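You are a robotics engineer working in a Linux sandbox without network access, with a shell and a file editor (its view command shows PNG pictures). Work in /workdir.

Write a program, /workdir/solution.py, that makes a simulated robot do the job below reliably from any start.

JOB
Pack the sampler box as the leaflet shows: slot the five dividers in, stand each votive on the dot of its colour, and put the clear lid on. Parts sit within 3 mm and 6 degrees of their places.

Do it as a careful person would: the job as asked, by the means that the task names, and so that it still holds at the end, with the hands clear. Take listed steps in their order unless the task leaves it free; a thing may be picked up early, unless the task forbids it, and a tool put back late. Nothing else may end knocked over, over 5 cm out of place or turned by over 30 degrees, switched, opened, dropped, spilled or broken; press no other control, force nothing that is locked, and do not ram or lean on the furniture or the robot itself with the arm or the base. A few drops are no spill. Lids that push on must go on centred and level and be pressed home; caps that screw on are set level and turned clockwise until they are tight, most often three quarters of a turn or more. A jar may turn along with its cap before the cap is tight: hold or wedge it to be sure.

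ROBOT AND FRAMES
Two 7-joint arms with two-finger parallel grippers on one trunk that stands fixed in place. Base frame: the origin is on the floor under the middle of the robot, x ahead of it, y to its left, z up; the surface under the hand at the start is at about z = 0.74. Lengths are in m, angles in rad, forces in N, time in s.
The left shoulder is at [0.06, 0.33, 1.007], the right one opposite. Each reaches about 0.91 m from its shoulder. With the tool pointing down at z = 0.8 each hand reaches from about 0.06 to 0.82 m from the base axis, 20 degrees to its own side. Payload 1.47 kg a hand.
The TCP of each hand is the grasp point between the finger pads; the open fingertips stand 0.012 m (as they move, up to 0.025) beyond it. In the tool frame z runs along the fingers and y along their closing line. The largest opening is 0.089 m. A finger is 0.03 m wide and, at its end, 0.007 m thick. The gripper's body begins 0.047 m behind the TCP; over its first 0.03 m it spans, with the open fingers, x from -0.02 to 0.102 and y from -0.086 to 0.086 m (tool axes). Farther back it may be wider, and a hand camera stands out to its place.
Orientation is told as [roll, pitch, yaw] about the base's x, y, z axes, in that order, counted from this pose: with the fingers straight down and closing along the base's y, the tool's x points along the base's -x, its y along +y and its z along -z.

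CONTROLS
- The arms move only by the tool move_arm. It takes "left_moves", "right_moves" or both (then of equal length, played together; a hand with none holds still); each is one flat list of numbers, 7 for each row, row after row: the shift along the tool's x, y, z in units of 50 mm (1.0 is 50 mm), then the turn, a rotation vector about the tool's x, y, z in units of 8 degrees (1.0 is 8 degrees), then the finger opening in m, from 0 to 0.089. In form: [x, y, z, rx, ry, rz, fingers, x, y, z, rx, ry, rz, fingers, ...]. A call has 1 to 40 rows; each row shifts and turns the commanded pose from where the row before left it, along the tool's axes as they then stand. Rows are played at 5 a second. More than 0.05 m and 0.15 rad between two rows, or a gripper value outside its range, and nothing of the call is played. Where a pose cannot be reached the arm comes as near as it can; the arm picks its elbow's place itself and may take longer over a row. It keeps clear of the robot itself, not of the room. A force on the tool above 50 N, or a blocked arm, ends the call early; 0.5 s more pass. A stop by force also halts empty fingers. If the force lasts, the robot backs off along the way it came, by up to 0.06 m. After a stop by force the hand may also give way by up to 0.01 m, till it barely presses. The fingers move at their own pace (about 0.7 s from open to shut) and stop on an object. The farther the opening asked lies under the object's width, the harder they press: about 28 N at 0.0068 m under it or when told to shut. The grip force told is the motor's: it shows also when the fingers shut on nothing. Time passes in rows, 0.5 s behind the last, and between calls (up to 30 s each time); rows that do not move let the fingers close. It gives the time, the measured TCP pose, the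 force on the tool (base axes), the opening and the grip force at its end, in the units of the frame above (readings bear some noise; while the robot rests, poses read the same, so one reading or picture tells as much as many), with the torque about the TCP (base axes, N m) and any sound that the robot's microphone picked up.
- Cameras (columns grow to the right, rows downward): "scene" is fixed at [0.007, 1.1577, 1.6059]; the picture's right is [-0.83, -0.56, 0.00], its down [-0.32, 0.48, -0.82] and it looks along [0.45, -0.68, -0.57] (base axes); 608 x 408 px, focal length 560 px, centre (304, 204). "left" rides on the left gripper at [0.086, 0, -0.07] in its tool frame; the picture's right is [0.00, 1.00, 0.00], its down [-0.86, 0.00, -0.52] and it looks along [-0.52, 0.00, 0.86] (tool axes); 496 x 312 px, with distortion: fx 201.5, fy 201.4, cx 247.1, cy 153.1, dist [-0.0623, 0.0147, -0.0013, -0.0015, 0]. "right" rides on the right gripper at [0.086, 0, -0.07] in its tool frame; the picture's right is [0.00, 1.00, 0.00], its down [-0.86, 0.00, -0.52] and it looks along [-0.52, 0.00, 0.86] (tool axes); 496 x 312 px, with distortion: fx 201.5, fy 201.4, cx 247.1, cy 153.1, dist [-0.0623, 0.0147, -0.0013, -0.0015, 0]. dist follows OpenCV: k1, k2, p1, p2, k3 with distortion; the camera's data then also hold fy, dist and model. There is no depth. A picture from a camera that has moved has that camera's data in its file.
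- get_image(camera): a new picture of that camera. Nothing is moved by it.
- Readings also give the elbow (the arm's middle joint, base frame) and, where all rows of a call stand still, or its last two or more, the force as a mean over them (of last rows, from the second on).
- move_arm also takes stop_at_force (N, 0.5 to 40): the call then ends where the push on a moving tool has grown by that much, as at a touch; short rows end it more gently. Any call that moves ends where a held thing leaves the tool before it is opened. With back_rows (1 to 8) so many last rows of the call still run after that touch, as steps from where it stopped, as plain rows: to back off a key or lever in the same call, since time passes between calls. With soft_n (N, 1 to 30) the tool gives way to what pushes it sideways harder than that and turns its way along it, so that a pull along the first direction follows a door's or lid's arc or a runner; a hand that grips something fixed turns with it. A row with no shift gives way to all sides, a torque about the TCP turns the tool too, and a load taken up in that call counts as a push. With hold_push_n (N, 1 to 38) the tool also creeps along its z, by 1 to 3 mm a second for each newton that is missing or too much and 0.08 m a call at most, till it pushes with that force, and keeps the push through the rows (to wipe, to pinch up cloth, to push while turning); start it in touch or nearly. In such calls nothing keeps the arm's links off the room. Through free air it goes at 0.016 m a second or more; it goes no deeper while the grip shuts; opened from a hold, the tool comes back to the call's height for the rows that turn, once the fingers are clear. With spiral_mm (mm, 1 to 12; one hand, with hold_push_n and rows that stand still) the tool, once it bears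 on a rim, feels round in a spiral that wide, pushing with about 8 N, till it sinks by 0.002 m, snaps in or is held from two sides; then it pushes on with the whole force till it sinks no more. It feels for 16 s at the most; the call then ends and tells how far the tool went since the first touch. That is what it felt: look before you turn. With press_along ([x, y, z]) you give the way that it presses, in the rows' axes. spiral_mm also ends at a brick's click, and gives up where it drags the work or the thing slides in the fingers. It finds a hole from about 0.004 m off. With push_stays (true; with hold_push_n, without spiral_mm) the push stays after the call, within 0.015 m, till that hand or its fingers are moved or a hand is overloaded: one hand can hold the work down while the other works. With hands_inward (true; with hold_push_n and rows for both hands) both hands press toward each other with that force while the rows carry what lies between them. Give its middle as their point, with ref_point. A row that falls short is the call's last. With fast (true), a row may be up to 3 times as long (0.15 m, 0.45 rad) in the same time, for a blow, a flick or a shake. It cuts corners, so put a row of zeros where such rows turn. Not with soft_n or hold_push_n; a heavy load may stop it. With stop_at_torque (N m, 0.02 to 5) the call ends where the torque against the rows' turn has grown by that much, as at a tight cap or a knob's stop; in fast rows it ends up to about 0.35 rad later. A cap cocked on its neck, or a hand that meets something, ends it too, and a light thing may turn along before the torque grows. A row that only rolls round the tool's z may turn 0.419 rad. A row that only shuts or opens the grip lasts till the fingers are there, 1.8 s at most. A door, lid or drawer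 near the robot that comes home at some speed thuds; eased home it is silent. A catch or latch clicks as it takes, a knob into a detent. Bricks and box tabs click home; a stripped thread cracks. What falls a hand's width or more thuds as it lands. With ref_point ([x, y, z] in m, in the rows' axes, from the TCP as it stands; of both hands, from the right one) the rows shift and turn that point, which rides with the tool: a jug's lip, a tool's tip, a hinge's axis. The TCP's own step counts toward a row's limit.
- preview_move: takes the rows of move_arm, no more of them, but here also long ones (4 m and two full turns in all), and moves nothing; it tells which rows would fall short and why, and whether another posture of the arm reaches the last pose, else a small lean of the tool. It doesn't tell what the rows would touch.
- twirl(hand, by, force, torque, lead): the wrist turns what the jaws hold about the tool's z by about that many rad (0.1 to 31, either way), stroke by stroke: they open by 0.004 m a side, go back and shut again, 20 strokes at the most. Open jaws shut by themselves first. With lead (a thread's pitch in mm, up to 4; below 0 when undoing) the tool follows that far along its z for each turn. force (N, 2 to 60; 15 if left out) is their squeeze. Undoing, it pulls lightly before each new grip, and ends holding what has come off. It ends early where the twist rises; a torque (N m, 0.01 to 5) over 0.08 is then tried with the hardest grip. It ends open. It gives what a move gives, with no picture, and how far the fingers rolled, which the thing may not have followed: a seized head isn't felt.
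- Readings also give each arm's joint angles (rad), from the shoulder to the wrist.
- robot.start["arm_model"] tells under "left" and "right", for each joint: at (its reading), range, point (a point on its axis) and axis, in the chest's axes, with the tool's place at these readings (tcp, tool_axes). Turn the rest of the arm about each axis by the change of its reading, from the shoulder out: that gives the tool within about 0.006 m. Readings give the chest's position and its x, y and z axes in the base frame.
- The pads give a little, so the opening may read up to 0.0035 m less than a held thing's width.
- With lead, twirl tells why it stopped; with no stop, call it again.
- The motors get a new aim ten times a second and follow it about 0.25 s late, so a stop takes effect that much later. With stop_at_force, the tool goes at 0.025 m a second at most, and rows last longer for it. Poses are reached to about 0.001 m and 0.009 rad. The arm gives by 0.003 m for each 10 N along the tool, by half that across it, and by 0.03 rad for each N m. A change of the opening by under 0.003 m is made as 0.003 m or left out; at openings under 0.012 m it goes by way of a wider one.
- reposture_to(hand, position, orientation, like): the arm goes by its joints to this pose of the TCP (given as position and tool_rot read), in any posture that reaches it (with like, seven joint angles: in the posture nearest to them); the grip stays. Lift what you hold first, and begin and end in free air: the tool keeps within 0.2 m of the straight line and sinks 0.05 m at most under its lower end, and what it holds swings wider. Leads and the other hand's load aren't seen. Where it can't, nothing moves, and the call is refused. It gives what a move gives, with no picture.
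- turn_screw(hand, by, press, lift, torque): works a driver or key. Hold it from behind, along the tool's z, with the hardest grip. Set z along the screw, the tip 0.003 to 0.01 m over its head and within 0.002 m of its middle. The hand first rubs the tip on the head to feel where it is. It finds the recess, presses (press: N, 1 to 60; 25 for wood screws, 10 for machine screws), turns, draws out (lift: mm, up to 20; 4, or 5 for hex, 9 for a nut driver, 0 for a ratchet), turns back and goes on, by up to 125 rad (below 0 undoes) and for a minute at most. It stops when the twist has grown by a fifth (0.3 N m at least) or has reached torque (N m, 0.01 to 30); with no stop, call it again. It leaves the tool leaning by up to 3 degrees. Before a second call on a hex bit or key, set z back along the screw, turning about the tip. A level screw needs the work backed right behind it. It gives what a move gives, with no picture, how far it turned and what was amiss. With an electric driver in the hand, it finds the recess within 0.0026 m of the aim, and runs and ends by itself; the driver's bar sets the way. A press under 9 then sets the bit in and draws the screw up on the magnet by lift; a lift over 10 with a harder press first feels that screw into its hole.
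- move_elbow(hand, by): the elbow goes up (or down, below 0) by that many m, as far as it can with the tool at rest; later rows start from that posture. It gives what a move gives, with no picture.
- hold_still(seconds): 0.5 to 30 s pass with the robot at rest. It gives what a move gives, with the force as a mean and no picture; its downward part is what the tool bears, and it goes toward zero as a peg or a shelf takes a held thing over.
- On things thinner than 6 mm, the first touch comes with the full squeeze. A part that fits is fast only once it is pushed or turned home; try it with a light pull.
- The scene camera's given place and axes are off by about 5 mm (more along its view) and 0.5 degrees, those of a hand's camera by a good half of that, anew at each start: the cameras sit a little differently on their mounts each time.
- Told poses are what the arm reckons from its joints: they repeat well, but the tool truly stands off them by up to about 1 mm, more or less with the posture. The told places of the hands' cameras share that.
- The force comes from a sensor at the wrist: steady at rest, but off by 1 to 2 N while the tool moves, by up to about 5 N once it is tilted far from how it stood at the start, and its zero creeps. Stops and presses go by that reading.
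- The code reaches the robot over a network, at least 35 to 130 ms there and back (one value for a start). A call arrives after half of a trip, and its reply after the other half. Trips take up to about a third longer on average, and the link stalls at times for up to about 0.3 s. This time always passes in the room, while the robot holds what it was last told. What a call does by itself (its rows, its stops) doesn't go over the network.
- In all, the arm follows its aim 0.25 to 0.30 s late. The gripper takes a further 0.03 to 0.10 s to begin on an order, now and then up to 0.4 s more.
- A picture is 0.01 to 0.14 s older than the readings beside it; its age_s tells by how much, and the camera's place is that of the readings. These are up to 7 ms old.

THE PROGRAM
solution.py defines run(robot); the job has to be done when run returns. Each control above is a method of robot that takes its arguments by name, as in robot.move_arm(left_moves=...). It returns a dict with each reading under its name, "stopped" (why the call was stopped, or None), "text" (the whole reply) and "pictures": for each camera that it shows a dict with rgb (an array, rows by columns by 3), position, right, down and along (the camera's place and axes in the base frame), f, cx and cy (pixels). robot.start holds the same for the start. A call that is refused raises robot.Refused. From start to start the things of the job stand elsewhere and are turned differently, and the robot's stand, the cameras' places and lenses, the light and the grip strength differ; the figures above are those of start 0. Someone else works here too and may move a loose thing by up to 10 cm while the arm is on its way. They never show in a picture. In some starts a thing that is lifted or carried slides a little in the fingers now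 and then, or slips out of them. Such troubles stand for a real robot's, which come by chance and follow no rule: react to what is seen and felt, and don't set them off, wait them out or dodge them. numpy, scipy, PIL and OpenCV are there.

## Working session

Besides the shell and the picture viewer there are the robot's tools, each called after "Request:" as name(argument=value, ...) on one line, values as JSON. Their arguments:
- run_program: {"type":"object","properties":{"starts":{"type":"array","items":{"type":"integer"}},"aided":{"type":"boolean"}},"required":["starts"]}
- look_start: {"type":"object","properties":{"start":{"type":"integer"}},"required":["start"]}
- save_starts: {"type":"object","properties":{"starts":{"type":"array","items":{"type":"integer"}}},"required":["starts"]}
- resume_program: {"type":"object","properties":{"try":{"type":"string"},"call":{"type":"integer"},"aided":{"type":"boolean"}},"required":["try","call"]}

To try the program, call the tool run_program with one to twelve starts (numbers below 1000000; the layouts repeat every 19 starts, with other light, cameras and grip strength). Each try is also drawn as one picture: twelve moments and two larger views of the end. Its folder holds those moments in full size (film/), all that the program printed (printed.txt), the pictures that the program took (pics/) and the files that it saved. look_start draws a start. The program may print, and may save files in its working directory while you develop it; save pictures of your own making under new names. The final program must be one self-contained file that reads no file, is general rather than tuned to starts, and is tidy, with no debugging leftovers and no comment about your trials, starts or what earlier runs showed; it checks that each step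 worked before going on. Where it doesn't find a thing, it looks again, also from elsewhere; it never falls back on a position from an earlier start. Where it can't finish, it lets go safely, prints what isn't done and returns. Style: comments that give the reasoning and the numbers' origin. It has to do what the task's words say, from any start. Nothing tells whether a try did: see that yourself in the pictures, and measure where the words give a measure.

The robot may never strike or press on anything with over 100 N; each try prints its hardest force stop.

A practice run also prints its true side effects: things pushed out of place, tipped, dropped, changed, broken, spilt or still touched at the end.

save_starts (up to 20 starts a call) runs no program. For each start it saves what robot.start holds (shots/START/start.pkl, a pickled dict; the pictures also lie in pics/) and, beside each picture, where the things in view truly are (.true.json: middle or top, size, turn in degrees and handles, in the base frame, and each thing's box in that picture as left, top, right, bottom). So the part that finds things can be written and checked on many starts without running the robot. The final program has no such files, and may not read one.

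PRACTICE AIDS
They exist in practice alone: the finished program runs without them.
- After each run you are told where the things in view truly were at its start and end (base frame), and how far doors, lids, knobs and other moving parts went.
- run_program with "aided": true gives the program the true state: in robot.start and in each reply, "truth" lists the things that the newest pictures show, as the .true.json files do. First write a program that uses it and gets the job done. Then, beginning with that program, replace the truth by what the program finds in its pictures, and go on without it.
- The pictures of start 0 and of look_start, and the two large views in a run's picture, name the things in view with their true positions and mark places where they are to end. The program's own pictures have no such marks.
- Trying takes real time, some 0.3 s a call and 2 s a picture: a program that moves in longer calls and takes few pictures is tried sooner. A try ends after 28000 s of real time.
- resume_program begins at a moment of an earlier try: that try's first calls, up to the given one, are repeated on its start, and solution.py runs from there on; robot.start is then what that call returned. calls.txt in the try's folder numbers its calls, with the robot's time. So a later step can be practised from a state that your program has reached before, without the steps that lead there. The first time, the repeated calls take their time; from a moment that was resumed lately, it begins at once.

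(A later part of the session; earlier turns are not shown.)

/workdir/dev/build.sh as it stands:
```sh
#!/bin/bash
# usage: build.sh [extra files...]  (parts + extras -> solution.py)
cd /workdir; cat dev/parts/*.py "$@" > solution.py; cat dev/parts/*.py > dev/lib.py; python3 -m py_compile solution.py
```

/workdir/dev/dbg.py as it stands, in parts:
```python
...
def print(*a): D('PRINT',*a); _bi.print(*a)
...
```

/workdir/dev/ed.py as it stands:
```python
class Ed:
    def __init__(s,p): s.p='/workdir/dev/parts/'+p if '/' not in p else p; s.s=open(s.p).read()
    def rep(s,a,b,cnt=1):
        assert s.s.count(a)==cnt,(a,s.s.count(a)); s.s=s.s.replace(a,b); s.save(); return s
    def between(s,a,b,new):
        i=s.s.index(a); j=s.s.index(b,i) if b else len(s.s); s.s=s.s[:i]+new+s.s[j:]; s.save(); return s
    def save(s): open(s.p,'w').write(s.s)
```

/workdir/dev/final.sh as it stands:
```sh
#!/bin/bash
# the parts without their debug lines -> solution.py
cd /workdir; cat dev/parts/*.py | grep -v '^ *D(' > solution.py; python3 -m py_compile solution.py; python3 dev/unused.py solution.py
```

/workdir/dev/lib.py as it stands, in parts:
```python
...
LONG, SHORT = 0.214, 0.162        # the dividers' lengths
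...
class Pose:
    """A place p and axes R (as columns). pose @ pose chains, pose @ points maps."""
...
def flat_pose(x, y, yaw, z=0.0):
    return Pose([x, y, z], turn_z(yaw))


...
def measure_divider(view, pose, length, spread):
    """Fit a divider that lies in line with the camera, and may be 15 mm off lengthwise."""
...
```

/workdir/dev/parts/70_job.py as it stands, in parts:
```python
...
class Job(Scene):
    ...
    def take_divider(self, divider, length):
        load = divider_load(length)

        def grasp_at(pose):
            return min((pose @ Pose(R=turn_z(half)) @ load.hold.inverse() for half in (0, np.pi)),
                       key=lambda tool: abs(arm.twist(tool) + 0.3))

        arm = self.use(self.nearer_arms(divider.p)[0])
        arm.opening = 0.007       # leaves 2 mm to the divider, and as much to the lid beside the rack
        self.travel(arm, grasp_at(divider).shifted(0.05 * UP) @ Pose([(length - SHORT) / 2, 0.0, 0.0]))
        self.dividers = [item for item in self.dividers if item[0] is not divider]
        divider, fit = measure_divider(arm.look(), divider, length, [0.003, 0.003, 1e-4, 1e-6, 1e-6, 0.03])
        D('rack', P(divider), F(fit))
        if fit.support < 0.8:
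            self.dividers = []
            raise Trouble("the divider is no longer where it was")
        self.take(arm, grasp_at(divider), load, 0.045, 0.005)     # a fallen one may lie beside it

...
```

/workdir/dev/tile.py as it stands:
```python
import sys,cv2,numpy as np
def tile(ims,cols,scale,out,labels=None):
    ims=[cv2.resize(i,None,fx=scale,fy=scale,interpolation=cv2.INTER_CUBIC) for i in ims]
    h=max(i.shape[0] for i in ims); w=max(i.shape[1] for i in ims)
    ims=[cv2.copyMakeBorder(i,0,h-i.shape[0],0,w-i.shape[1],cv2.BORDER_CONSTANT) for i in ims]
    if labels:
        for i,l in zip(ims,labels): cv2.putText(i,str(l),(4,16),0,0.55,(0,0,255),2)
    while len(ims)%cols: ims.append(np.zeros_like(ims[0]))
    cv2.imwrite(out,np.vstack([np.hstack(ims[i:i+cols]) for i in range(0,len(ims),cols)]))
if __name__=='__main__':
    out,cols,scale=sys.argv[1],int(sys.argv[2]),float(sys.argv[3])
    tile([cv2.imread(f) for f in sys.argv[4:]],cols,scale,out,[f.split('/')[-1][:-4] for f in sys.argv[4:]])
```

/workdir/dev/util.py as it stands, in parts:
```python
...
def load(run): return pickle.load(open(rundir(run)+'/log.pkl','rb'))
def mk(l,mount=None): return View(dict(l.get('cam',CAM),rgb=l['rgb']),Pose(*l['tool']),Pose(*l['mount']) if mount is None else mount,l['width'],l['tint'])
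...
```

```bash
cd /workdir/dev; cat parts/30_box.py
```

```text
# ------------------------------------------------------------------ seeing the box
def cell_point(box, index, z):
    return box @ np.r_[CELLS[index][0], z]


def slot_pose(box, index):
    """Where a divider belongs: the middle of its top edge, with x along it."""
    middle, angle, _ = SLOTS[index]
    return box @ flat_pose(*middle, angle, FLOOR + DIVIDER_HIGH)


def box_edges(box, view, filled=(), slotted=()):
    """The rims of the free dots, the box's outline and its dividers' tops in this view."""
    eye, circle, edges = box.inverse() @ view.camera.p, ring(20), []
    # A dot shows where the line of sight clears the walls and the dividers.
    fences = [(axis, sign * (RIM_HALF[axis] - 0.008)) for axis in (0, 1) for sign in (-1, 1)]
    fences += [(int(SLOTS[index][2] == LONG), SLOTS[index][0].sum()) for index in slotted]
    for index, (xy, colour) in enumerate(CELLS):
        points = np.r_[xy, FLOOR] + DOT_RADIUS * circle
        at_rim = line_between(points, eye, (RIM - FLOOR) / (eye[2] - FLOOR))
        shown = np.all([(at_rim[:, axis] - at) * np.sign(xy[axis] - at) > 0.003
                        for axis, at in fences], axis=0)
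        edges.append(Edges(box @ points, np.cross(UP, circle) @ box.R.T, circle @ box.R.T, colour,
                           shown=shown & (index not in filled)))
    for axis, sign in itertools.product((0, 1), (-1, 1)):
        out, along = sign * np.eye(3)[axis], np.eye(3)[1 - axis]
        # Of the rim, the ledge and the foot, the outermost in the picture is the outline.
        half, z = max([(RIM_HALF, RIM), (BASE_HALF, LEDGE), (BASE_HALF, TABLE)],
                      key=lambda edge: (edge[0][axis] - eye @ out) / (eye[2] - edge[1]))
        middle, span = out * half[axis] + z * UP, along * (half[1 - axis] - 0.008)
        edges.append(Edges(box @ line_points(middle - span, middle + span, 24),
                           box.R @ along, box.R @ out, "brown"))
    for index, side in itertools.product(slotted, (-1, 1)):
        slot, cells = slot_pose(box, index), round(SLOTS[index][2] / PITCH)
        along = (np.arange(cells)[:, None] - (cells - 1) / 2) * PITCH + np.linspace(-0.018, 0.018, 6)
        points = along.reshape(-1, 1) * [1, 0, 0] + [0, side * DIVIDER_THICK / 2, 0]
        edges.append(Edges(slot @ points, slot.R[:, 0], side * slot.R[:, 1], brighter=True))
    return edges


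def fit_box(view, box, filled, slotted):
    """Fit the box. Its votives (filled: by cell, in its frame) hide some of it, but their tops help."""
    around = view.without([votive.moved(box).hull() for votive in filled.values()])

    def model(x, part):
        if part is around:
            return box_edges(flat_pose(*x), view, filled, slotted)
        return [votive.moved(flat_pose(*x)).top_edges(16, votive.colour) for votive in filled.values()]

    fit = Fit([around, view] if filled else [around], model, [*box.p[:2], box.yaw], [0.01, 0.01, 0.1])
    return flat_pose(*fit.x), fit


def search_box(view, filled=()):
    """The box's rough pose by its colour pattern (dots, or the tops of votives), or None."""
    chart = Chart([0.25, -0.45], [0.9, 0.45], 0.004)
    layers = {}
    for z in (FLOOR, FLOOR + VOTIVE_HIGH):
        pixels = view.project(chart.points(z))
        for colour in PAINTS:
            layers[colour, z] = cv2.blur(view.sample(view.masks[colour] * view.clear, pixels), (4, 4))
    brown = view.sample(view.masks["brown"], view.project(chart.points(RIM)))
    rim = block_corners([-0.05, -0.082], [0.05, 0.082]).tolist() + [[-0.108, 0], [0.108, 0]]
    best, box = 6.5, None         # of 10 coloured cells and 2 for the brown walls
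    for yaw in np.arange(0, 2 * np.pi if filled else np.pi, np.radians(3)):
        axes = turn_z(yaw)[:2, :2]
        score = sum(chart.shifted(layers[colour, FLOOR + VOTIVE_HIGH * (index in filled)], axes @ xy)
                    for index, (xy, colour) in enumerate(CELLS) if colour != "white")
        score += sum(chart.shifted(brown, axes @ xy) for xy in rim) / 3
        if score.max() > best:
            best = score.max()
            box = flat_pose(*chart.xy[np.unravel_index(score.argmax(), score.shape)], yaw)
    return box


def fit_mount(views, mount, box):
    """The camera's true place on the hand, from views of the empty box from several sides."""
    def model(x, view):
        view.camera = view.tool @ mount.nudged(x[3:])
        return box_edges(flat_pose(*x[:3]), view)

    # The task puts the mount's error at about 3 mm and 0.3 degrees.
    fit = Fit(views, model, [*box.p[:2], box.yaw, 0, 0, 0, 0, 0, 0],
              [0.01, 0.01, 0.1] + [0.003] * 3 + [0.005] * 3, (7, 5, 3, 2, 2))
    return mount.nudged(fit.x[3:]), flat_pose(*fit.x[:3]), fit


# ------------------------------------------------------------- seeing the dividers
NOTCH = 0.0056                    # width of a notch's or a groove's funnel at its mouth


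def divider_hull(pose, length):
    return pose @ block_corners([-length / 2, -DIVIDER_THICK / 2, -DIVIDER_HIGH],
                                [length / 2, DIVIDER_THICK / 2, 0.0])


def divider_stops(length):
    """Where along a divider its bright top face begins and ends, by turns."""
    cuts = [-PITCH, 0.0, PITCH] if length == LONG else []
    return [-length / 2] + [cut + side * NOTCH / 2 for cut in cuts for side in (-1, 1)] + [length / 2]


def divider_edges(pose, length):
    """The sides and the ends of a divider's top face; pose is that face's middle."""
    stops = divider_stops(length)
    x_axis, y_axis = pose.R.T[:2]
    edges = []
    for side, ends in ((-1, stops[::2]), (1, stops[1::2])):
        y = side * DIVIDER_THICK / 2
        flank = [line_points([start + 0.002, y, 0], [end - 0.002, y, 0], int((end - start) / 0.004))
                 for start, end in zip(stops[::2], stops[1::2])]
        across = [line_points([x, -0.0007, 0], [x, 0.0007, 0], 4) for x in ends]
        edges += [Edges(pose @ np.concatenate(flank), x_axis, side * y_axis, brighter=True),
                  Edges(pose @ np.concatenate(across), y_axis, side * x_axis, brighter=True)]
    return edges


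def fit_divider(views, pose, length, spread):
    fit = Fit(views, lambda x, view: divider_edges(pose.nudged(x), length), np.zeros(6), spread, (4, 3, 2, 2))
    return pose.nudged(fit.x), fit


def measure_divider(view, pose, length, spread):
    """Fit a divider that lies in line with the camera, and may be 15 mm off lengthwise."""
    plain = fit_divider([view], pose, length, spread)
    along, slides, merit = plain[0].R[:, 0], np.arange(-0.015, 0.015, 0.0002)[:, None], 0.0
    for number, stop in enumerate(divider_stops(length)):
        pixels = view.project(plain[0].p + (stop + slides) * along)
        rise = ndimage.gaussian_filter1d(view.sample(view.rgb, pixels)[:, 2], 2, order=1)
        merit += (-1) ** number * rise * ndimage.minimum_filter1d(view.sees(pixels), 15)
    slid = fit_divider([view], plain[0].shifted(slides[merit.argmax()] * along), length, spread)
    # A notch has a step on either side, so a slide has to explain clearly more of the picture.
    return slid if slid[1].count > plain[1].count + 2 else plain


def search_dividers(view, near):
    """Rough (pose, length) of the standing dividers in view, taken to be as high as in the rack."""
    chart, z = Chart(near[:2] - 0.24, near[:2] + 0.24, 0.0013), BOARD + DIVIDER_HIGH
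    pixels = view.project(chart.points(z))
    light = np.log(view.sample(view.balanced[..., 2].copy(), pixels) + 0.05)
    pale = ((view.sample(view.saturation, pixels) < 0.27) & view.sees(pixels)).astype(np.float32)
    step, middle, found = chart.step, (len(light) - 1) / 2, []
    for yaw in np.arange(0, np.pi, np.radians(1.5)):
        spin = cv2.getRotationMatrix2D((middle, middle), -np.degrees(yaw), 1)
        turned, allowed = (cv2.warpAffine(layer, spin, layer.shape) for layer in (light, pale))
        # How much whiter (0 to 1) a point is than the ground 4 mm to either side.
        ground = np.maximum(np.roll(turned, 3, 1), np.roll(turned, -3, 1))
        ridge = cv2.dilate(np.clip((turned - ground) / 0.15, 0, 1) * allowed, np.ones((1, 2)))
        total = cv2.blur(ridge, (1, round(SHORT / step)), borderType=cv2.BORDER_CONSTANT)
        for _, j in np.argwhere((total > 0.6) & (total == cv2.dilate(total, np.ones((71, 11))))):
            # Lay both lengths along the line: the right one covers the ridge and no more.
            cover = {length: np.convolve(ridge[:, j] - 0.4, np.ones(round(length / step)), "same")
                     for length in (SHORT, LONG)}
            length = max(cover, key=lambda key: cover[key].max())
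            place = (np.array([cover[length].argmax(), j - 0.5, middle]) - middle) * step
            pose = flat_pose(*(chart.low + middle * step), yaw, z) @ Pose(place)
            found.append((cover[length].max(), pose, length))
    dividers = []
    for _, pose, length in sorted(found, key=lambda item: -item[0]):
        if not any(np.all(np.abs(other.inverse() @ pose.p)[:2] < [0.12, 0.012]) for other, _ in dividers):
            dividers.append((pose, length))
    return dividers


def fit_standing_divider(views, eye, pose, length):
    """Fit a divider seen from eye. It is in the rack unless another stand explains clearly more.

    One that has slipped may stand on the rails, with one end in a slot, or on the table.
    """
    racked = fit_divider(views, pose, length, [0.003, 0.003, 1e-6, 1e-6, 1e-6, 0.03])
    toward_eye = (eye - pose.p) / (eye - pose.p)[2]
    stands = (pose.shifted(rise * toward_eye).nudged([0, 0, 0, 0, slope, 0]) for rise, slope in
              ((RAIL_HIGH, 0.0), (0.009, -0.11), (0.009, 0.11), (TABLE - BOARD, 0.0)))
    other = max((fit_divider(views, stand, length, [0.004, 0.004, 0.004, 1e-6, 0.05, 0.03])
                 for stand in stands), key=lambda pair: pair[1].count)
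    D('   stand', P(racked[0]), F(racked[1]), P(other[0]), F(other[1]))
    return other if other[1].support > racked[1].support + 0.1 else racked


def face_hints(view, chart, z):
    """(pose, length) of the white strips at about height z that may be a fallen divider's face."""
    bright = view.sample(view.masks["bright"] * view.clear, view.project(chart.points(z))) > 0.5
    # Closing fills the notches; opening then takes away the tops of standing dividers.
    for how, size in ((cv2.MORPH_CLOSE, 0.006), (cv2.MORPH_OPEN, 0.014)):
        disc = cv2.getStructuringElement(cv2.MORPH_ELLIPSE, (round(size / chart.step) | 1,) * 2)
        bright = cv2.morphologyEx(np.uint8(bright), how, disc)
    labels, count = ndimage.label(bright)
    hints = []
    for xy in (chart.xy[labels == label + 1] for label in range(count)):
        spreads, axes = np.linalg.eigh(np.cov(xy.T))
        width, length = np.sqrt(12 * np.abs(spreads))         # as for a filled rectangle
        if width < 2 * DIVIDER_HIGH and 0.6 * SHORT < length < 1.3 * LONG:
            hints.append((flat_pose(*xy.mean(0), np.arctan2(axes[1, 1], axes[0, 1]), z), length))
    return hints


def fit_fallen_divider(views, strip, seen, length):
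    """Fit a divider that lies or leans at a strip of the length seen. Its +y face is the upper one."""
    def fitted(face):
        fit = Fit(views, lambda x, _: rectangle_edges(face.nudged(x), half, 14, brighter=True),
                  np.zeros(6), [0.01, 0.01, 0.02, 0.4, 0.05, 0.05], (9, 6, 4, 2.5, 2))
        return face.nudged(fit.x), fit

    # A strip that is partly hidden, or joined with a neighbour, still has one true end and side.
    half = (length / 2, DIVIDER_HIGH / 2)
    face, fit = max((fitted(strip.nudged([end * (seen - length) / 2, across, 0, roll, 0, 0]))
                     for end in (-1, 1) for across in (-0.01, 0.0, 0.01) for roll in (-0.6, 0.0, 0.6)),
                    key=lambda pair: pair[1].count)

    def notched(side):
        """How much darker than the card round them the notches' places are in this half."""
        notches = [-PITCH, 0.0, PITCH] if length == LONG else [-PITCH / 2, PITCH / 2]
        points = face @ np.array([line_points([x - 0.007, side * half[1] / 2, 0],
                                              [x + 0.007, side * half[1] / 2, 0], 20) for x in notches])
        blues = np.array([view.sample(view.rgb, view.project(points))[..., 2] for view in views])
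        return np.sum(blues.max(2) - blues[..., 5:-5].min(2))

    top = max((-1, 1), key=notched) * (1 if length == LONG else -1)
    return face @ Pose([0.0, top * half[1], -DIVIDER_THICK / 2],
                       axes_along(np.array([0.0, top, 0.0]), (-top, 0.0, 0.0))), fit
```

```bash
cd /workdir/dev; cat r.sh; cat util.py | head -60; cat sm.sh; cat dbg.py; grep -h "^.*rack " ../runs/0{24,25,27}_start*/dbg.txt | awk '{print $0}' | head -8
```

```text
#!/bin/bash
# run a scratch script given on stdin inside dev/
cd /workdir/dev; cat > _s$$.py; OMP_NUM_THREADS=1 OPENBLAS_NUM_THREADS=1 python3 _s$$.py "$@"; rm -f _s$$.py
import sys,glob,pickle,json; sys.path.insert(0,'/workdir/dev')
from lib import *
from tile import tile
np.set_printoptions(suppress=True,linewidth=200,precision=4)
CAM=dict(f=201.5,fy=201.4,cx=247.1,cy=153.1,dist=[-0.0623,0.0147,-0.0013,-0.0015,0])
def rundir(run): return sorted(glob.glob(f'/workdir/runs/{run}*'))[0]
def load(run): return pickle.load(open(rundir(run)+'/log.pkl','rb'))
def mk(l,mount=None): return View(dict(l.get('cam',CAM),rgb=l['rgb']),Pose(*l['tool']),Pose(*l['mount']) if mount is None else mount,l['width'],l['tint'])
def P(pose): return '(%.1f %.1f %.1f | %.2f %.2f %.2f)'%(*pose.p*1e3,*np.degrees(Rotation.from_matrix(pose.R).as_euler('xyz')))
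def F(fit): return 'sup %.2f n %d'%(fit.support,fit.count)
def bgr(v,s=1): return cv2.resize(np.clip(v.rgb,0,255).astype(np.uint8)[...,::-1],None,fx=s,fy=s,interpolation=cv2.INTER_CUBIC)
def dots(im,v,pts,s,col=(0,0,255),r=1):
    for u in v.project(np.asarray(pts).reshape(-1,3)): cv2.circle(im,tuple(np.clip(np.round((u+.5)*s-.5),-999,9999).astype(int).tolist()),r,col,-1)
    return im
def ortho(v,frame,w,h,res):
    a,b=np.meshgrid((np.arange(int(w/res))+.5)*res-w/2,(np.arange(int(h/res))+.5)*res-h/2)
    return np.clip(v.sample(v.rgb,v.project(frame@np.dstack([a,-b,0*a])),cv2.INTER_CUBIC),0,255).astype(np.uint8)[...,::-1].copy()
NOM=Pose([0.0863,0,-0.0698],Rotation.from_euler('zyx',[90,-31.15,0],degrees=True).as_matrix())
def old(l,m):
    cam=camera_pose(l['pic']); return View(l['pic'],cam@NOM.inverse(),NOM.nudged(m),0.089,np.ones(3))
def loads(n,pre=('009','010','011')):
    for p in pre:
        g=glob.glob(f'/workdir/runs/{p}_start{n}/log.pkl')
        if g: return pickle.load(open(g[0],'rb'))
def V(v): return '%s(%.1f %.1f %.1f | %.2f %.2f %.2f)%s'%(v.colour,*v.middle*1e3,*v.axis,'!'*bool(v.sure))
import lib
lib.P,lib.F,lib.V=P,F,V
lib.D=lambda *a:None
def loadr(run,n): return pickle.load(open(f'/workdir/runs/{run}_start{n}/log.pkl','rb'))
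#!/bin/bash
# sm.sh run: one short summary for each start of a run
for d in /workdir/runs/$1_start*; do echo "== $(basename $d) $(grep -c '\[pic' $d/dbg.txt) pics $(grep '^cpu' $d/dbg.txt | cut -c1-8)"; grep '^PRINT\|^LOST\|Error' $d/dbg.txt | sed 's/^PRINT //; s/; the commanded pose.*//; s/stopped in row [0-9]* ([a-z ]*): //' | cut -c1-${W:-120} | uniq -c | sed 's/^ *1 /  /; s/^   */  /' | head -${N:-8}; done


# ---- DEBUG
import pickle as _pk, time as _time, builtins as _bi
_LOG=[]
_OUT=open('dbg.txt','w')
def D(*a): _bi.print(*a,file=_OUT,flush=True)
def print(*a): D('PRINT',*a); _bi.print(*a)
_LAST={}
class _Spy:
    def __init__(s,r): s._r=r
    def __getattr__(s,n): return getattr(s._r,n)
    def get_image(s,**k):
        r=s._r.get_image(**k); _LAST['r']=r; return r
_look=Arm.look
def _dlook(self,*a,**k):
    v=_look(self,*a,**k)
    import inspect
    tag='/'.join(f.function for f in inspect.stack()[1:4])
    pic=_LAST['r']['pictures'][self.side]
    _LOG.append(dict(tag=tag,side=self.side,rgb=v.rgb.astype(np.uint8),cam={k:pic[k] for k in ('f','fy','cx','cy','dist') if k in pic},tool=(v.tool.p,v.tool.R),mount=(self.mount.p,self.mount.R),width=self.width,tint=self.tint,t=self.reading['time_s'],truth=_LAST['r'].get('truth')))
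    D('  [pic %d %s %s t=%.0f cpu=%.0f]'%(len(_LOG)-1,self.side,tag,self.reading['time_s'],_time.process_time()))
    return v
Arm.look=_dlook
_play=Arm.play
def _dplay(self,poses,**o):
    s=_play(self,poses,**o); r=self.reading
    m=poses[-1].step_to(self.pose)
    D('  mv %s n=%d t=%.1f p=%s miss=%s %s F=%s w=%.4f/%.0f el=%s q=%s as=%.2f %s %s'%(self.side[0],len(poses),r['time_s'],np.round(self.pose.p*1e3,1).tolist(),np.round(m[:3]*1e3,1).tolist(),np.round(np.degrees(m[3:]),1).tolist(),r[self.side+'_force'],self.width,r[self.side+'_grip_force'],np.round(r[self.side+'_elbow'],2).tolist(),np.round(r[self.side+'_joint angles'],1).tolist(),self.elbow_aside(),(s or '')[:150],[l for l in r['text'].split('\n') if 'sound' in l or 'heard' in l] or ''))
    return s
Arm.play=_dplay
def P(pose): return '(%.1f %.1f %.1f | %.2f %.2f %.2f)'%(*pose.p*1e3,*np.degrees(Rotation.from_matrix(pose.R).as_euler('xyz')))
def F(fit): return 'sup %.2f n %d'%(fit.support,fit.count)
def V(v): return '%s(%.1f %.1f %.1f | %.2f %.2f %.2f)%s'%(v.colour,*v.middle*1e3,*v.axis,'!'*bool(v.sure))
_run=run
def run(robot):
    t=_time.process_time()
    try: _run(_Spy(robot))
    except Exception:
        import traceback; D(traceback.format_exc()); _bi.print(traceback.format_exc()[-400:])
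    finally:
        _pk.dump(_LOG,open('log.pkl','wb')); D('cpu',_time.process_time()-t)
rack (587.8 -372.6 776.0 | -0.00 0.00 90.08) sup 0.96 n 118 doubt [0.07, 0.04, 0.09, 0.0, 0.0, 0.6]
rack (618.6 -372.8 776.0 | -0.00 -0.00 90.11) sup 1.00 n 128 doubt [0.07, 0.05, 0.08, 0.0, 0.0, 0.7]
rack (587.8 -372.4 776.0 | -0.00 0.00 90.12) sup 1.00 n 128 doubt [0.08, 0.04, 0.08, 0.0, 0.0, 0.6]
rack (494.5 -372.8 776.0 | 0.00 -0.00 90.19) sup 1.00 n 88 doubt [0.1, 0.04, 0.1, 0.0, 0.0, 0.75]
rack (525.2 -372.9 776.0 | 0.00 -0.00 90.20) sup 1.00 n 88 doubt [0.1, 0.04, 0.09, 0.0, 0.0, 0.78]
rack (555.8 -372.8 776.0 | -0.00 0.00 90.20) sup 0.95 n 84 doubt [0.1, 0.04, 0.09, 0.0, 0.0, 0.77]
rack (637.9 -422.8 776.0 | 0.00 -0.00 90.12) sup 0.95 n 108 doubt [0.07, 0.04, 0.08, 0.0, 0.0, 0.6]
rack (669.0 -422.7 776.0 | -0.00 0.00 90.09) sup 0.97 n 124 doubt [0.08, 0.04, 0.08, 0.0, 0.0, 0.55]
```

```bash
cd /workdir/dev; cat parts/50_arm.py
```

```text
# -------------------------------------------------------------------------- motion
# From the arm's model: the lengths from shoulder to elbow and on to the wrist, the angle
# by which the forearm's axis dips under that second line, and where the wrist's middle
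# lies from the TCP. Of the full span of 0.649 m the last 15 mm are left unused, since an
# arm that is almost straight is slow and coarse.
UPPER_ARM, FOREARM, FOREARM_DIP = 0.2977, 0.3512, 0.2225
WRIST_BACK, WRIST_SIDE, ARM_SPAN = 0.247, 0.076, 0.634
# The last joint ends at 3.05 rad, and beyond 2.45 rad the arm swings its elbow out
# to spare it, which could bring the forearm to the wall beside the table.
MOST_TWIST = 2.45
# That wall stands as near as y = -0.51, and the elbow's housing reaches 0.1 m from its middle.
ELBOW_LIMIT = -0.37
POST_GAP = 0.21                   # an elbow nearer to the base axis meets the post between the shoulders
NEAREST = 0.27                    # and so may the camera of a hand whose x is less than this
OVER_ALL = BOARD + VOTIVE_HIGH + WICK + 0.010     # what is carried passes above this height
CARRY_HEIGHT = TABLE + 0.135      # the TCP's least height on the way; it also gives a good view


class Load:
    """What a hand holds: its pose or Votive and its corners, both in the tool's frame.

    widths are the openings between which the fingers may come to rest on it.
    """

    def __init__(self, hold, hull, widths, haze=0.0):
        self.hold, self.hull, self.widths, self.haze = hold, hull, widths, haze
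        self.taken_at = None      # the tool's pose when it was taken
        self.troubles = 0         # how often something has gone wrong with it in this grip


class Arm:
    """One arm with its camera.

    The tool's orientation is planned as a lean from the vertical and a twist about
    it. Twist 0 has the camera on the side away from the shoulder, which is the middle
    of the last joint's range; paths never twist through the half turn. lane(arm) gives
    the range of y in which the hand and the wrist have to stay.
    """

    def __init__(self, robot, side, tint, lane):
        self.robot, self.side, self.tint, self.lane = robot, side, tint, lane
        start = robot.start
        model = start["arm_model"][side]
        chest = Pose(start["chest position"], np.array(start["chest axes"]).T)
        self.shoulder = chest @ model["point"][0]
        self.first_joint_sense = np.sign(model["axis"][0][2])
        self.last_joint_sense = -np.sign(np.dot(model["axis"][6], model["tool_axes"][2]))
        self.reading = start
        # The commanded pose, from which rows count. The camera's place has less noise
        # than the tool's reading.
        self.aim = camera_pose(start["pictures"][side]) @ TOLD_MOUNT.inverse()
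        self.opening = WIDE_OPEN
        self.mount = TOLD_MOUNT
        self.load = None
        self.unreached = []       # poses of which the arm has fallen short

    @property
    def pose(self):
        turned = Rotation.from_euler("xyz", self.reading[self.side + "_tool_rot"])
        return Pose(self.reading[self.side + "_position"], turned.as_matrix() @ TOOL_DOWN)

    @property
    def width(self):
        return self.reading[self.side + "_grip_width"]

    @property
    def force(self):
        return np.array(self.reading[self.side + "_force"])

    @property
    def joints(self):
        return self.reading[self.side + "_joint angles"]

    def bearing(self, point):
        return np.arctan2(point[1] - self.shoulder[1], point[0] - self.shoulder[0])

    def posed(self, point, twist=0.0, lean=0.0):
        """The tool at a point with this twist, leaning away from the shoulder."""
        bearing = self.bearing(point)
        return Pose(point, turn(lean * heading(bearing - np.pi / 2))
                    @ turn_z(bearing + np.pi + twist) @ TOOL_DOWN)

    def posture(self, pose):
        """With the elbow up: the span from shoulder to wrist, the wrist's bend, the twist, the elbow."""
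        along = pose.R[:, 2]
        flange = forearm = pose.p - WRIST_BACK * along - self.shoulder
        for _ in range(4):
            side = unit(forearm - along * (forearm @ along))
            wrist = flange - WRIST_SIDE * side
            span, out = np.linalg.norm(wrist), unit(wrist)
            cosine = (span ** 2 + FOREARM ** 2 - UPPER_ARM ** 2) / (2 * span * FOREARM)
            dip, down = np.arccos(np.clip(cosine, -1, 1)), -unit(UP - out * out[2])
            forearm = np.cos(dip + FOREARM_DIP) * out + np.sin(dip + FOREARM_DIP) * down
        twist = np.arctan2(np.cross(pose.R[:, 0], side) @ along, pose.R[:, 0] @ side)
        bend = np.arccos(np.clip(forearm @ along, -1, 1)) * np.sign(side @ out)
        return span, bend, twist, self.shoulder + wrist - FOREARM * (np.cos(dip) * out + np.sin(dip) * down)

    def twist(self, pose):
        return self.posture(pose)[2]

    def elbow_aside(self):
        """How far the elbow stands from where it would be at its highest."""
        return np.linalg.norm(self.reading[self.side + "_elbow"] - self.posture(self.pose)[3])

    def reaches(self, pose):
        low, high = self.lane(self)
        if pose.p[0] < NEAREST or not all(low < y < high for y in (pose @ np.outer([0, -WRIST_BACK], UP))[:, 1]):
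            return False
        # A wrist that is nearly straight swings wildly for a small turn of the tool.
        span, bend, twist, elbow = self.posture(pose)
        return (0.22 < span < ARM_SPAN and bend > 0.35 and abs(twist) < MOST_TWIST
                and elbow[1] > ELBOW_LIMIT and np.linalg.norm(elbow[:2]) > POST_GAP
                and not any(np.linalg.norm(pose.step_to(other) / np.repeat([0.05, 0.5], 3)) < 1
                            for other in self.unreached))

    def handier(self, place, hold):
        """This place for a held thing or the same turned by half a turn, whichever suits the arm."""
        def cost(pose):
            tool = pose @ hold.inverse()
            as_now = tool.R[:, 0] @ self.aim.R[:, 0] > 0.99
            return abs(self.twist(tool)) + 10 * (not self.reaches(tool)) - as_now

        return min(place, place @ Pose(R=turn_z(np.pi)), key=cost)

    def path(self, start, goal, step, turn_step):
        """Poses along a straight line, with the twist kept within the last joint's range."""
        twist0, twist1 = self.twist(start), self.twist(goal)
        lean0, lean1 = (Rotation.from_matrix(turn_between(-UP, pose.R[:, 2])).as_rotvec()
                        for pose in (start, goal))
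        joint = self.last_joint_sense * self.joints[6]
        if start is self.aim:
            twist0 = joint + wrap(twist0 - joint)
        yaw0, yaw1 = (Pose(R=turn(-lean) @ pose.R).yaw for pose, lean in ((start, lean0), (goal, lean1)))
        swing = twist1 - twist0 + wrap(yaw1 - yaw0 - twist1 + twist0)
        size = max(np.linalg.norm(goal.p - start.p) / step,
                   (abs(swing) + np.linalg.norm(lean1 - lean0)) / turn_step)
        # Starting and ending at half speed keeps the load from jerking in the fingers.
        pace = np.r_[0.5, np.ones(int(size)), 0.5] if size > 0.5 else np.ones(1)
        return [Pose(start.p + share * (goal.p - start.p),
                     turn(lean0 + share * (lean1 - lean0)) @ turn_z(yaw0 + share * swing)
                     @ turn_z(np.pi) @ TOOL_DOWN)
                for share in np.cumsum(pace) / pace.sum()]

    def play(self, poses, **options):
        """Send the poses as rows. Gives the reason if the call was stopped."""
        for first in range(0, len(poses), 40):
            way, rows = [self.aim, *poses[first:first + 40]], []
            for step in map(Pose.step_to, way, way[1:]):
                rows += map(float, [*step[:3] / 0.05, *step[3:] / np.radians(8), self.opening])
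            try:
                self.reading = self.robot.move_arm(**{self.side + "_moves": rows}, **options)
            except self.robot.Refused as refusal:
                raise Trouble(f"the {self.side} arm refused: {refusal}") from refusal
            self.aim = way[-1]
            if self.reading["stopped"] or "out of reach" in self.reading["text"]:
                self.aim = self.pose  # as the robot itself does then
                return self.reading["stopped"] or "a pose is out of reach"
            # The pose is reached in steps of 1 mm, so only part of a miss is a true offset;
            # under a push it is the arm giving way.
            if np.linalg.norm(self.force) < 4:
                self.aim = self.aim.nudged(0.3 * self.aim.step_to(self.pose))
        return None

    def check_stop(self, stopped, goal):
        if self.reading["stopped"]:
            raise Trouble(f"the {self.side} arm: {stopped}")
        if stopped:
            self.unreached.append(goal)
            raise FellShort(f"the {self.side} arm: {stopped}")

    def move(self, *goals, step=0.04, turn_step=0.14):
        """Go through free air by way of these poses and come to rest.

        Near the post the arm swings its elbow aside, and would keep it so all the way to
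        the wall. While it is aside, the way is gone in short legs and the elbow raised.
        """
        poses = [self.aim]
        for goal in goals:
            poses += self.path(poses[-1], goal, step, turn_step)
        poses = poses[1:]
        while len(poses) > 10 and self.elbow_aside() > 0.05:
            with contextlib.suppress(self.robot.Refused):
                self.reading = self.robot.move_elbow(hand=self.side, by=0.2)
                D('  elbow', self.side, np.round(self.reading[self.side + '_elbow'], 2), np.round(self.joints, 1), 'aside %.2f' % self.elbow_aside(), self.reading['time_s'], P(self.aim.inverse() @ self.pose))
            if self.elbow_aside() > 0.05:
                self.check_stop(self.play(poses[:6]), goals[-1])
                poses = poses[6:]
        self.check_stop(self.play(poses + poses[-1:]), goals[-1])

    def reposture(self, goal):
        """Go by the joints to a high pose, into the plain posture with the elbow up.

        Left to itself the elbow drifts, and the first joint may then run into its end.
        """
        like = [self.first_joint_sense * self.bearing(goal.p), 0.2, 0.0, 1.7, 0.0, 1.2,
                self.last_joint_sense * self.twist(goal)]
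        try:
            self.reading = self.robot.reposture_to(
                hand=self.side, position=goal.p.tolist(), like=[float(q) for q in like],
                orientation=Rotation.from_matrix(goal.R @ TOOL_DOWN).as_euler("xyz").tolist())
        except self.robot.Refused:
            return self.move(goal)
        self.aim = self.pose if self.reading["stopped"] else goal

    def lifted(self, pose):
        """The pose raised till the gripper and its load pass over everything on the table."""
        corners = [gripper_corners(self.opening)] + ([self.load.hull] if self.load else [])
        lowest = (pose @ np.concatenate(corners))[:, 2].min()
        return pose.shifted(UP * max(0.0, CARRY_HEIGHT - pose.p[2], OVER_ALL - lowest))

    def feel(self, goal, force, step=0.005):
        """Go slowly toward the goal. True if something was met on the way."""
        stopped = self.play(self.path(self.aim, goal, step, 0.03), stop_at_force=force)
        if stopped and "as was asked" not in stopped:
            self.check_stop(stopped, goal)
        return bool(stopped)

    def grip(self, opening):
        self.opening = opening
        self.play([self.aim] * 2)
        return self.width

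    def check_load(self):
        if self.width < self.load.widths[0]:
            raise Trouble("the part slipped out of the fingers")

    def look(self, haze=0.0):
        picture = self.robot.get_image(camera=self.side)["pictures"][self.side]
        tool = camera_pose(picture) @ TOLD_MOUNT.inverse()
        return View(picture, tool, self.mount, self.width, self.tint, self.load.haze if self.load else haze)

    def viewpoint(self, target, distance, twist, lean=0.0, slant=0.35):
        """A pose that shows the target, slant rad from the tool's z toward the fingers.

        The fingers hide what lies beyond 0.65 rad. The tool leans more if it has to.
        """
        for extra in np.arange(0, 0.9, 0.05):
            axes = self.posed(target, twist, lean + extra).R
            ray = axes @ [-np.sin(slant), 0, np.cos(slant)]
            pose = Pose(target - distance * ray - axes @ self.mount.p, axes)
            if pose.p[2] < CARRY_HEIGHT:
                pose = pose.shifted(ray * (CARRY_HEIGHT - pose.p[2]) / ray[2])
            if self.reaches(pose):
                return pose
        return None


def table_tint(picture):
    """The camera's colour cast, from the grey table, which fills much of the picture."""
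    pixels = np.asarray(picture["rgb"], float)[:200].reshape(-1, 3)
    brightest, darkest = pixels.max(1), pixels.min(1)
    grey = np.median(pixels[(darkest > 0.75 * brightest) & (brightest > 90) & (brightest < 245)], axis=0)
    return grey / grey.mean()
```

```bash
cd /workdir/dev; ./build.sh dev/dbg.py; ./r.sh <<'E'
from util import *
import re,glob,os
res=[];bad=[]
for d in sorted(glob.glob('/workdir/runs/027_start*'))[:6]:
    L=pickle.load(open(d+'/log.pkl','rb'))
    lines=open(d+'/dbg.txt').read().split('\n')
    pic=None;k=0
    for l in lines:
        m=re.match(r'\s*\[pic (\d+)',l)
        if m: pic=int(m[1])
        if l.startswith('rack'):
            x=[float(a) for a in re.findall(r'-?\d+\.\d+',l)[:6]]
            n=int(re.search(r' n (\d+)',l)[1]); s=float(re.search(r'sup (\S+)',l)[1])
            length=LONG if n/s>105 else SHORT
            pose=flat_pose(x[0]/1e3,x[1]/1e3,np.radians(x[5]),x[2]/1e3)
            v=mk(L[pic])
            res.append(measure_divider(v,pose,length,[0.003,0.003,1e-4,1e-6,1e-6,0.03])[1].support)
            for dy in (0.012,-0.012,0.031,-0.031):
                p,f=measure_divider(v,pose@Pose([0,dy,0]),length,[0.003,0.003,1e-4,1e-6,1e-6,0.03])
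                if abs(dy)<0.02: bad.append(f.support)
print(np.round(sorted(res),2)); print(np.round(sorted(bad),2)[-15:])
E
```

```text
[0.71 0.75 0.8  0.8  0.81 0.82 0.83 0.85 0.87 0.88 0.88 0.88 0.9  0.91 0.93 0.94 0.96 0.96 0.97 0.98 0.98 0.98 0.99 0.99 1.   1.   1.   1.   1.  ]
[0.29 0.3  0.31 0.31 0.32 0.34 0.35 0.36 0.36 0.39 0.39 0.4  0.43 0.44 0.46]
```

```bash
cd /workdir/dev; python3 - <<'E'
from ed import Ed
Ed('70_job.py').rep("""        if fit.support < 0.8:
            self.dividers = []""","""        if fit.support < 0.6:     # bare ground supports less than half of a divider's edges
            self.dividers = []""")
E
grep -n "bare ground" parts/70_job.py; ./final.sh; ./build.sh dev/dbg.py
```

```text
135:        if fit.support < 0.6:     # bare ground supports less than half of a divider's edges
long 1090 113 if pose.p[0] < NEAREST or not all(low < y < high for y in (p
long 1253 113 Arm(robot, side, table_tint(robot.start["pictures"][side]), 
long 1433 116 if fit.support > 0.75 and all(abs((old.inverse() @ pose.p)[1
long 1767 118 ((grasp.inverse() @ divider, EDGE_WIDTHS), (pinch_at.inverse
```

```bash
cd /workdir/dev; cat parts/10_head.py
```

```text
"""Pack the votive sampler: five dividers, twelve votives, the clear lid.

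Everything is found with the two hand cameras. A rough place comes from colours or
bright lines; a model of the thing's edges is then fitted to the pictures. Before a
part is set in, one picture shows both the part in the fingers and the box, so that
the errors of the arm and of the camera's mount cancel. Every step is looked at
afterwards, and the next step is chosen from what is seen.

Lengths are in m and angles in rad, in the base frame unless a comment says otherwise.
"""
import collections
import contextlib
import copy
import itertools

import cv2
import numpy as np
from scipy import ndimage
from scipy.spatial.transform import Rotation

# ---------------------------------------------------------------- the things' sizes
# All of these were measured in rectified close-up pictures of the parts.
TABLE = 0.74                      # given with the task
BOARD = TABLE + 0.008             # top of the two boards that the parts come on
FLOOR = TABLE + 0.007             # the box's floor, which bears the dots
LEDGE = TABLE + 0.020             # the step round the box on which the lid rests
RIM = TABLE + 0.0348              # top of the box's walls
BASE_HALF = np.array([0.116, 0.090])       # half length and width below the ledge
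RIM_HALF = np.array([0.1121, 0.0861])      # and above it
PITCH = 0.052                     # from dot to dot, and from groove to groove
DOT_RADIUS = 0.014
# The leaflet's rows, in its order. The pattern is the same after half a turn.
PATTERN = (("blue", "green", "yellow", "red"),
           ("purple", "white", "white", "purple"),
           ("red", "yellow", "green", "blue"))
CELLS = [(np.array([(i - 1.5) * PITCH, (j - 1) * PITCH]), colour)
         for j, row in enumerate(PATTERN) for i, colour in enumerate(row)]
LONG, SHORT = 0.214, 0.162        # the dividers' lengths
DIVIDER_THICK, DIVIDER_HIGH = 0.003, 0.028
RAIL_HIGH = 0.012                 # they come standing in two slotted rails
# Middle, direction and length of each divider in the box. The long ones are notched
# from above and the short ones from below, so the long ones go in first.
SLOTS = ([(np.array([0.0, y]), 0.0, LONG) for y in (-PITCH / 2, PITCH / 2)]
         + [(np.array([x, 0.0]), np.pi / 2, SHORT) for x in (-PITCH, 0.0, PITCH)])
VOTIVE_RADIUS, VOTIVE_HIGH, WICK = 0.019, 0.050, 0.007
FOOT_RADIUS, BEVEL = 0.018, 0.0007         # a votive tapers, and its rims are eased
LID_HIGH = 0.0495                 # the lid is as long and as wide as the box's base
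LID_HAZE = 0.25                   # the share of white that it adds to what is seen through it
KNOB_RADIUS, KNOB_NECK, KNOB_HIGH = 0.012, 0.013, 0.0245     # the head sits on a neck
HEAD_HEIGHT = (KNOB_NECK + KNOB_HIGH) / 2
LEAFLET_WIDE, LEAFLET_HIGH, LEAFLET_SLOPE = 0.42, 0.297, np.radians(56)

UP = np.array([0.0, 0.0, 1.0])
TOOL_DOWN = np.diag([-1.0, 1.0, -1.0])     # the tool's axes at roll = pitch = yaw = 0


class Trouble(Exception):
    """A step did not go as planned; the caller looks again and tries anew."""


class FellShort(Trouble):
    """The arm came only near to the pose that was asked."""


# ------------------------------------------------------------------------ geometry
def unit(v):
    return v / np.maximum(np.linalg.norm(v, axis=-1, keepdims=True), 1e-12)


def wrap(angle, period=2 * np.pi):
    return (angle + period / 2) % period - period / 2


def turn(vector):
    return cv2.Rodrigues(np.array(vector, float))[0]


def turn_z(angle):
    return turn([0.0, 0.0, angle])


def turn_between(a, b):
    """The shortest turn that takes the unit vector a to b."""
    across = np.cross(a, b)
    return turn(unit(across) * np.arctan2(np.linalg.norm(across), a @ b))


def heading(angle):
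    return np.array([np.cos(angle), np.sin(angle), 0.0])


def axes_along(axis, hint=(1.0, 0.1, 0.0)):
    """Axes whose z is this axis and whose x points toward the hint."""
    x = unit(hint - axis * (axis @ hint))
    return np.c_[x, np.cross(axis, x), axis]


class Pose:
    """A place p and axes R (as columns). pose @ pose chains, pose @ points maps."""

    def __init__(self, p=(0.0, 0.0, 0.0), R=np.eye(3)):
        self.p, self.R = np.array(p, float), np.array(R, float)

    def __matmul__(self, other):
        if isinstance(other, Pose):
            return Pose(self.p + self.R @ other.p, self.R @ other.R)
        return np.asarray(other, float) @ self.R.T + self.p

    def inverse(self):
        return Pose(-self.R.T @ self.p, self.R.T)

    def shifted(self, by):
        return Pose(self.p + by, self.R)

    def at_height(self, z):
        return Pose([self.p[0], self.p[1], z], self.R)

    def nudged(self, step):
        """Shifted by step[:3] and turned by step[3:], both along its own axes."""
        return self @ Pose(step[:3], turn(step[3:]))

    def step_to(self, other):
        between = self.inverse() @ other
        return np.r_[between.p, Rotation.from_matrix(between.R).as_rotvec()]

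    @property
    def yaw(self):
        return np.arctan2(self.R[1, 0], self.R[0, 0])


def flat_pose(x, y, yaw, z=0.0):
    return Pose([x, y, z], turn_z(yaw))


def line_between(a, b, share):
    return np.asarray(a, float) * (1 - share) + np.asarray(b, float) * share


def line_points(a, b, count):
    """Points spread along a line, clear of its ends."""
    return line_between(a, b, (np.arange(count)[:, None] + 0.5) / count)


def ring(count):
    angle = np.arange(count) * 2 * np.pi / count
    return np.c_[np.cos(angle), np.sin(angle), np.zeros(count)]


def block_corners(low, high):
    return np.array(list(itertools.product(*zip(low, high))))


# --------------------------------------------------------------------- the gripper
WIDE_OPEN = 0.089
# Where a hand's camera is told to sit: the task's figures, with the further digit that
# the pictures' data give. Its true place is measured at the start.
TOLD_MOUNT = Pose([0.0863, 0.0, -0.0698], turn([0.0, np.radians(-31.15), 0.0]) @ turn_z(np.pi / 2))


def tip_reach(opening):
    """How far the fingertips stand beyond the TCP (felt on the table at these openings)."""
    return np.interp(opening, [0.0, 0.02, 0.036, 0.046, 0.06, 0.089],
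                     [0.0245, 0.0256, 0.0248, 0.0237, 0.0211, 0.0125])


PADS = (tip_reach(2 * VOTIVE_RADIUS) - 0.009) * UP        # their middle is 9 mm behind the tips


def finger_blocks(opening):
    """Blocks (low and high corner, tool axes) round the fingers and their links.

    Felt against the table's edge: a finger is 7 mm thick for its last 6 mm only, then
    14 mm, and 40 mm above the tip its link runs outward at 45 degrees.
    """
    half, tip = opening / 2, tip_reach(opening)
    one_side = [([-0.015, half, tip - 0.006], [0.015, half + 0.007, tip]),
                ([-0.015, half, tip - 0.040], [0.015, half + 0.0142, tip - 0.006]),
                ([-0.016, half, tip - 0.050], [0.016, half + 0.024, tip - 0.040]),
                ([-0.019, half, tip - 0.080], [0.019, half + 0.042, tip - 0.050])]
    other_side = [([lo[0], -hi[1], lo[2]], [hi[0], -lo[1], hi[2]]) for lo, hi in one_side]
    return np.array(one_side + other_side)


# The body's first 30 mm as the task gives them, with the camera's bar split off, then
# the housing and the wrist as the scene camera shows them, taken generously.
BODY_BLOCKS = np.array([([-0.020, -0.086, -0.080], [0.020, 0.086, -0.047]),
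                        ([0.0, -0.020, -0.110], [0.104, 0.020, -0.047]),
                        ([-0.040, -0.060, -0.170], [0.060, 0.060, -0.075]),
                        ([-0.075, -0.050, -0.300], [0.050, 0.050, -0.115])])


def gripper_blocks(opening):
    return np.r_[finger_blocks(opening), BODY_BLOCKS]


def gripper_corners(opening):
    return np.concatenate([block_corners(*block) for block in gripper_blocks(opening)])


class Room:
    """Measures the gripper's gap to a cloud of points and a level floor; below 0 they overlap."""

    PLENTY = 0.012

    def __init__(self, cloud, floor, opening):
        self.cloud, self.floor = cloud, floor
        self.blocks, self.corners = gripper_blocks(opening), gripper_corners(opening)
        self.low, self.high = self.corners.min(0) - self.PLENTY, self.corners.max(0) + self.PLENTY

    def gap(self, tool):
        points = tool.inverse() @ self.cloud
        points = points[np.all((points > self.low) & (points < self.high), axis=1)][:, None]
        beyond = np.maximum(self.blocks[:, 0] - points, points - self.blocks[:, 1])
        gaps = np.linalg.norm(np.maximum(beyond, 0), axis=2) + np.minimum(beyond.max(2), 0)
        return min(gaps.min(initial=self.PLENTY), (tool @ self.corners)[:, 2].min() - self.floor)


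def block_cloud(pose, low, high):
    """Points 6 mm apart on the top and the sides of a block."""
    ticks = [np.linspace(a, b, int((b - a) / 0.006) + 2) for a, b in zip(low, high)]
    grid = np.stack(np.meshgrid(*ticks), -1).reshape(-1, 3)
    return pose @ grid[np.any(grid[:, :2] == low[:2], axis=1) | np.any(grid == high, axis=1)]
```

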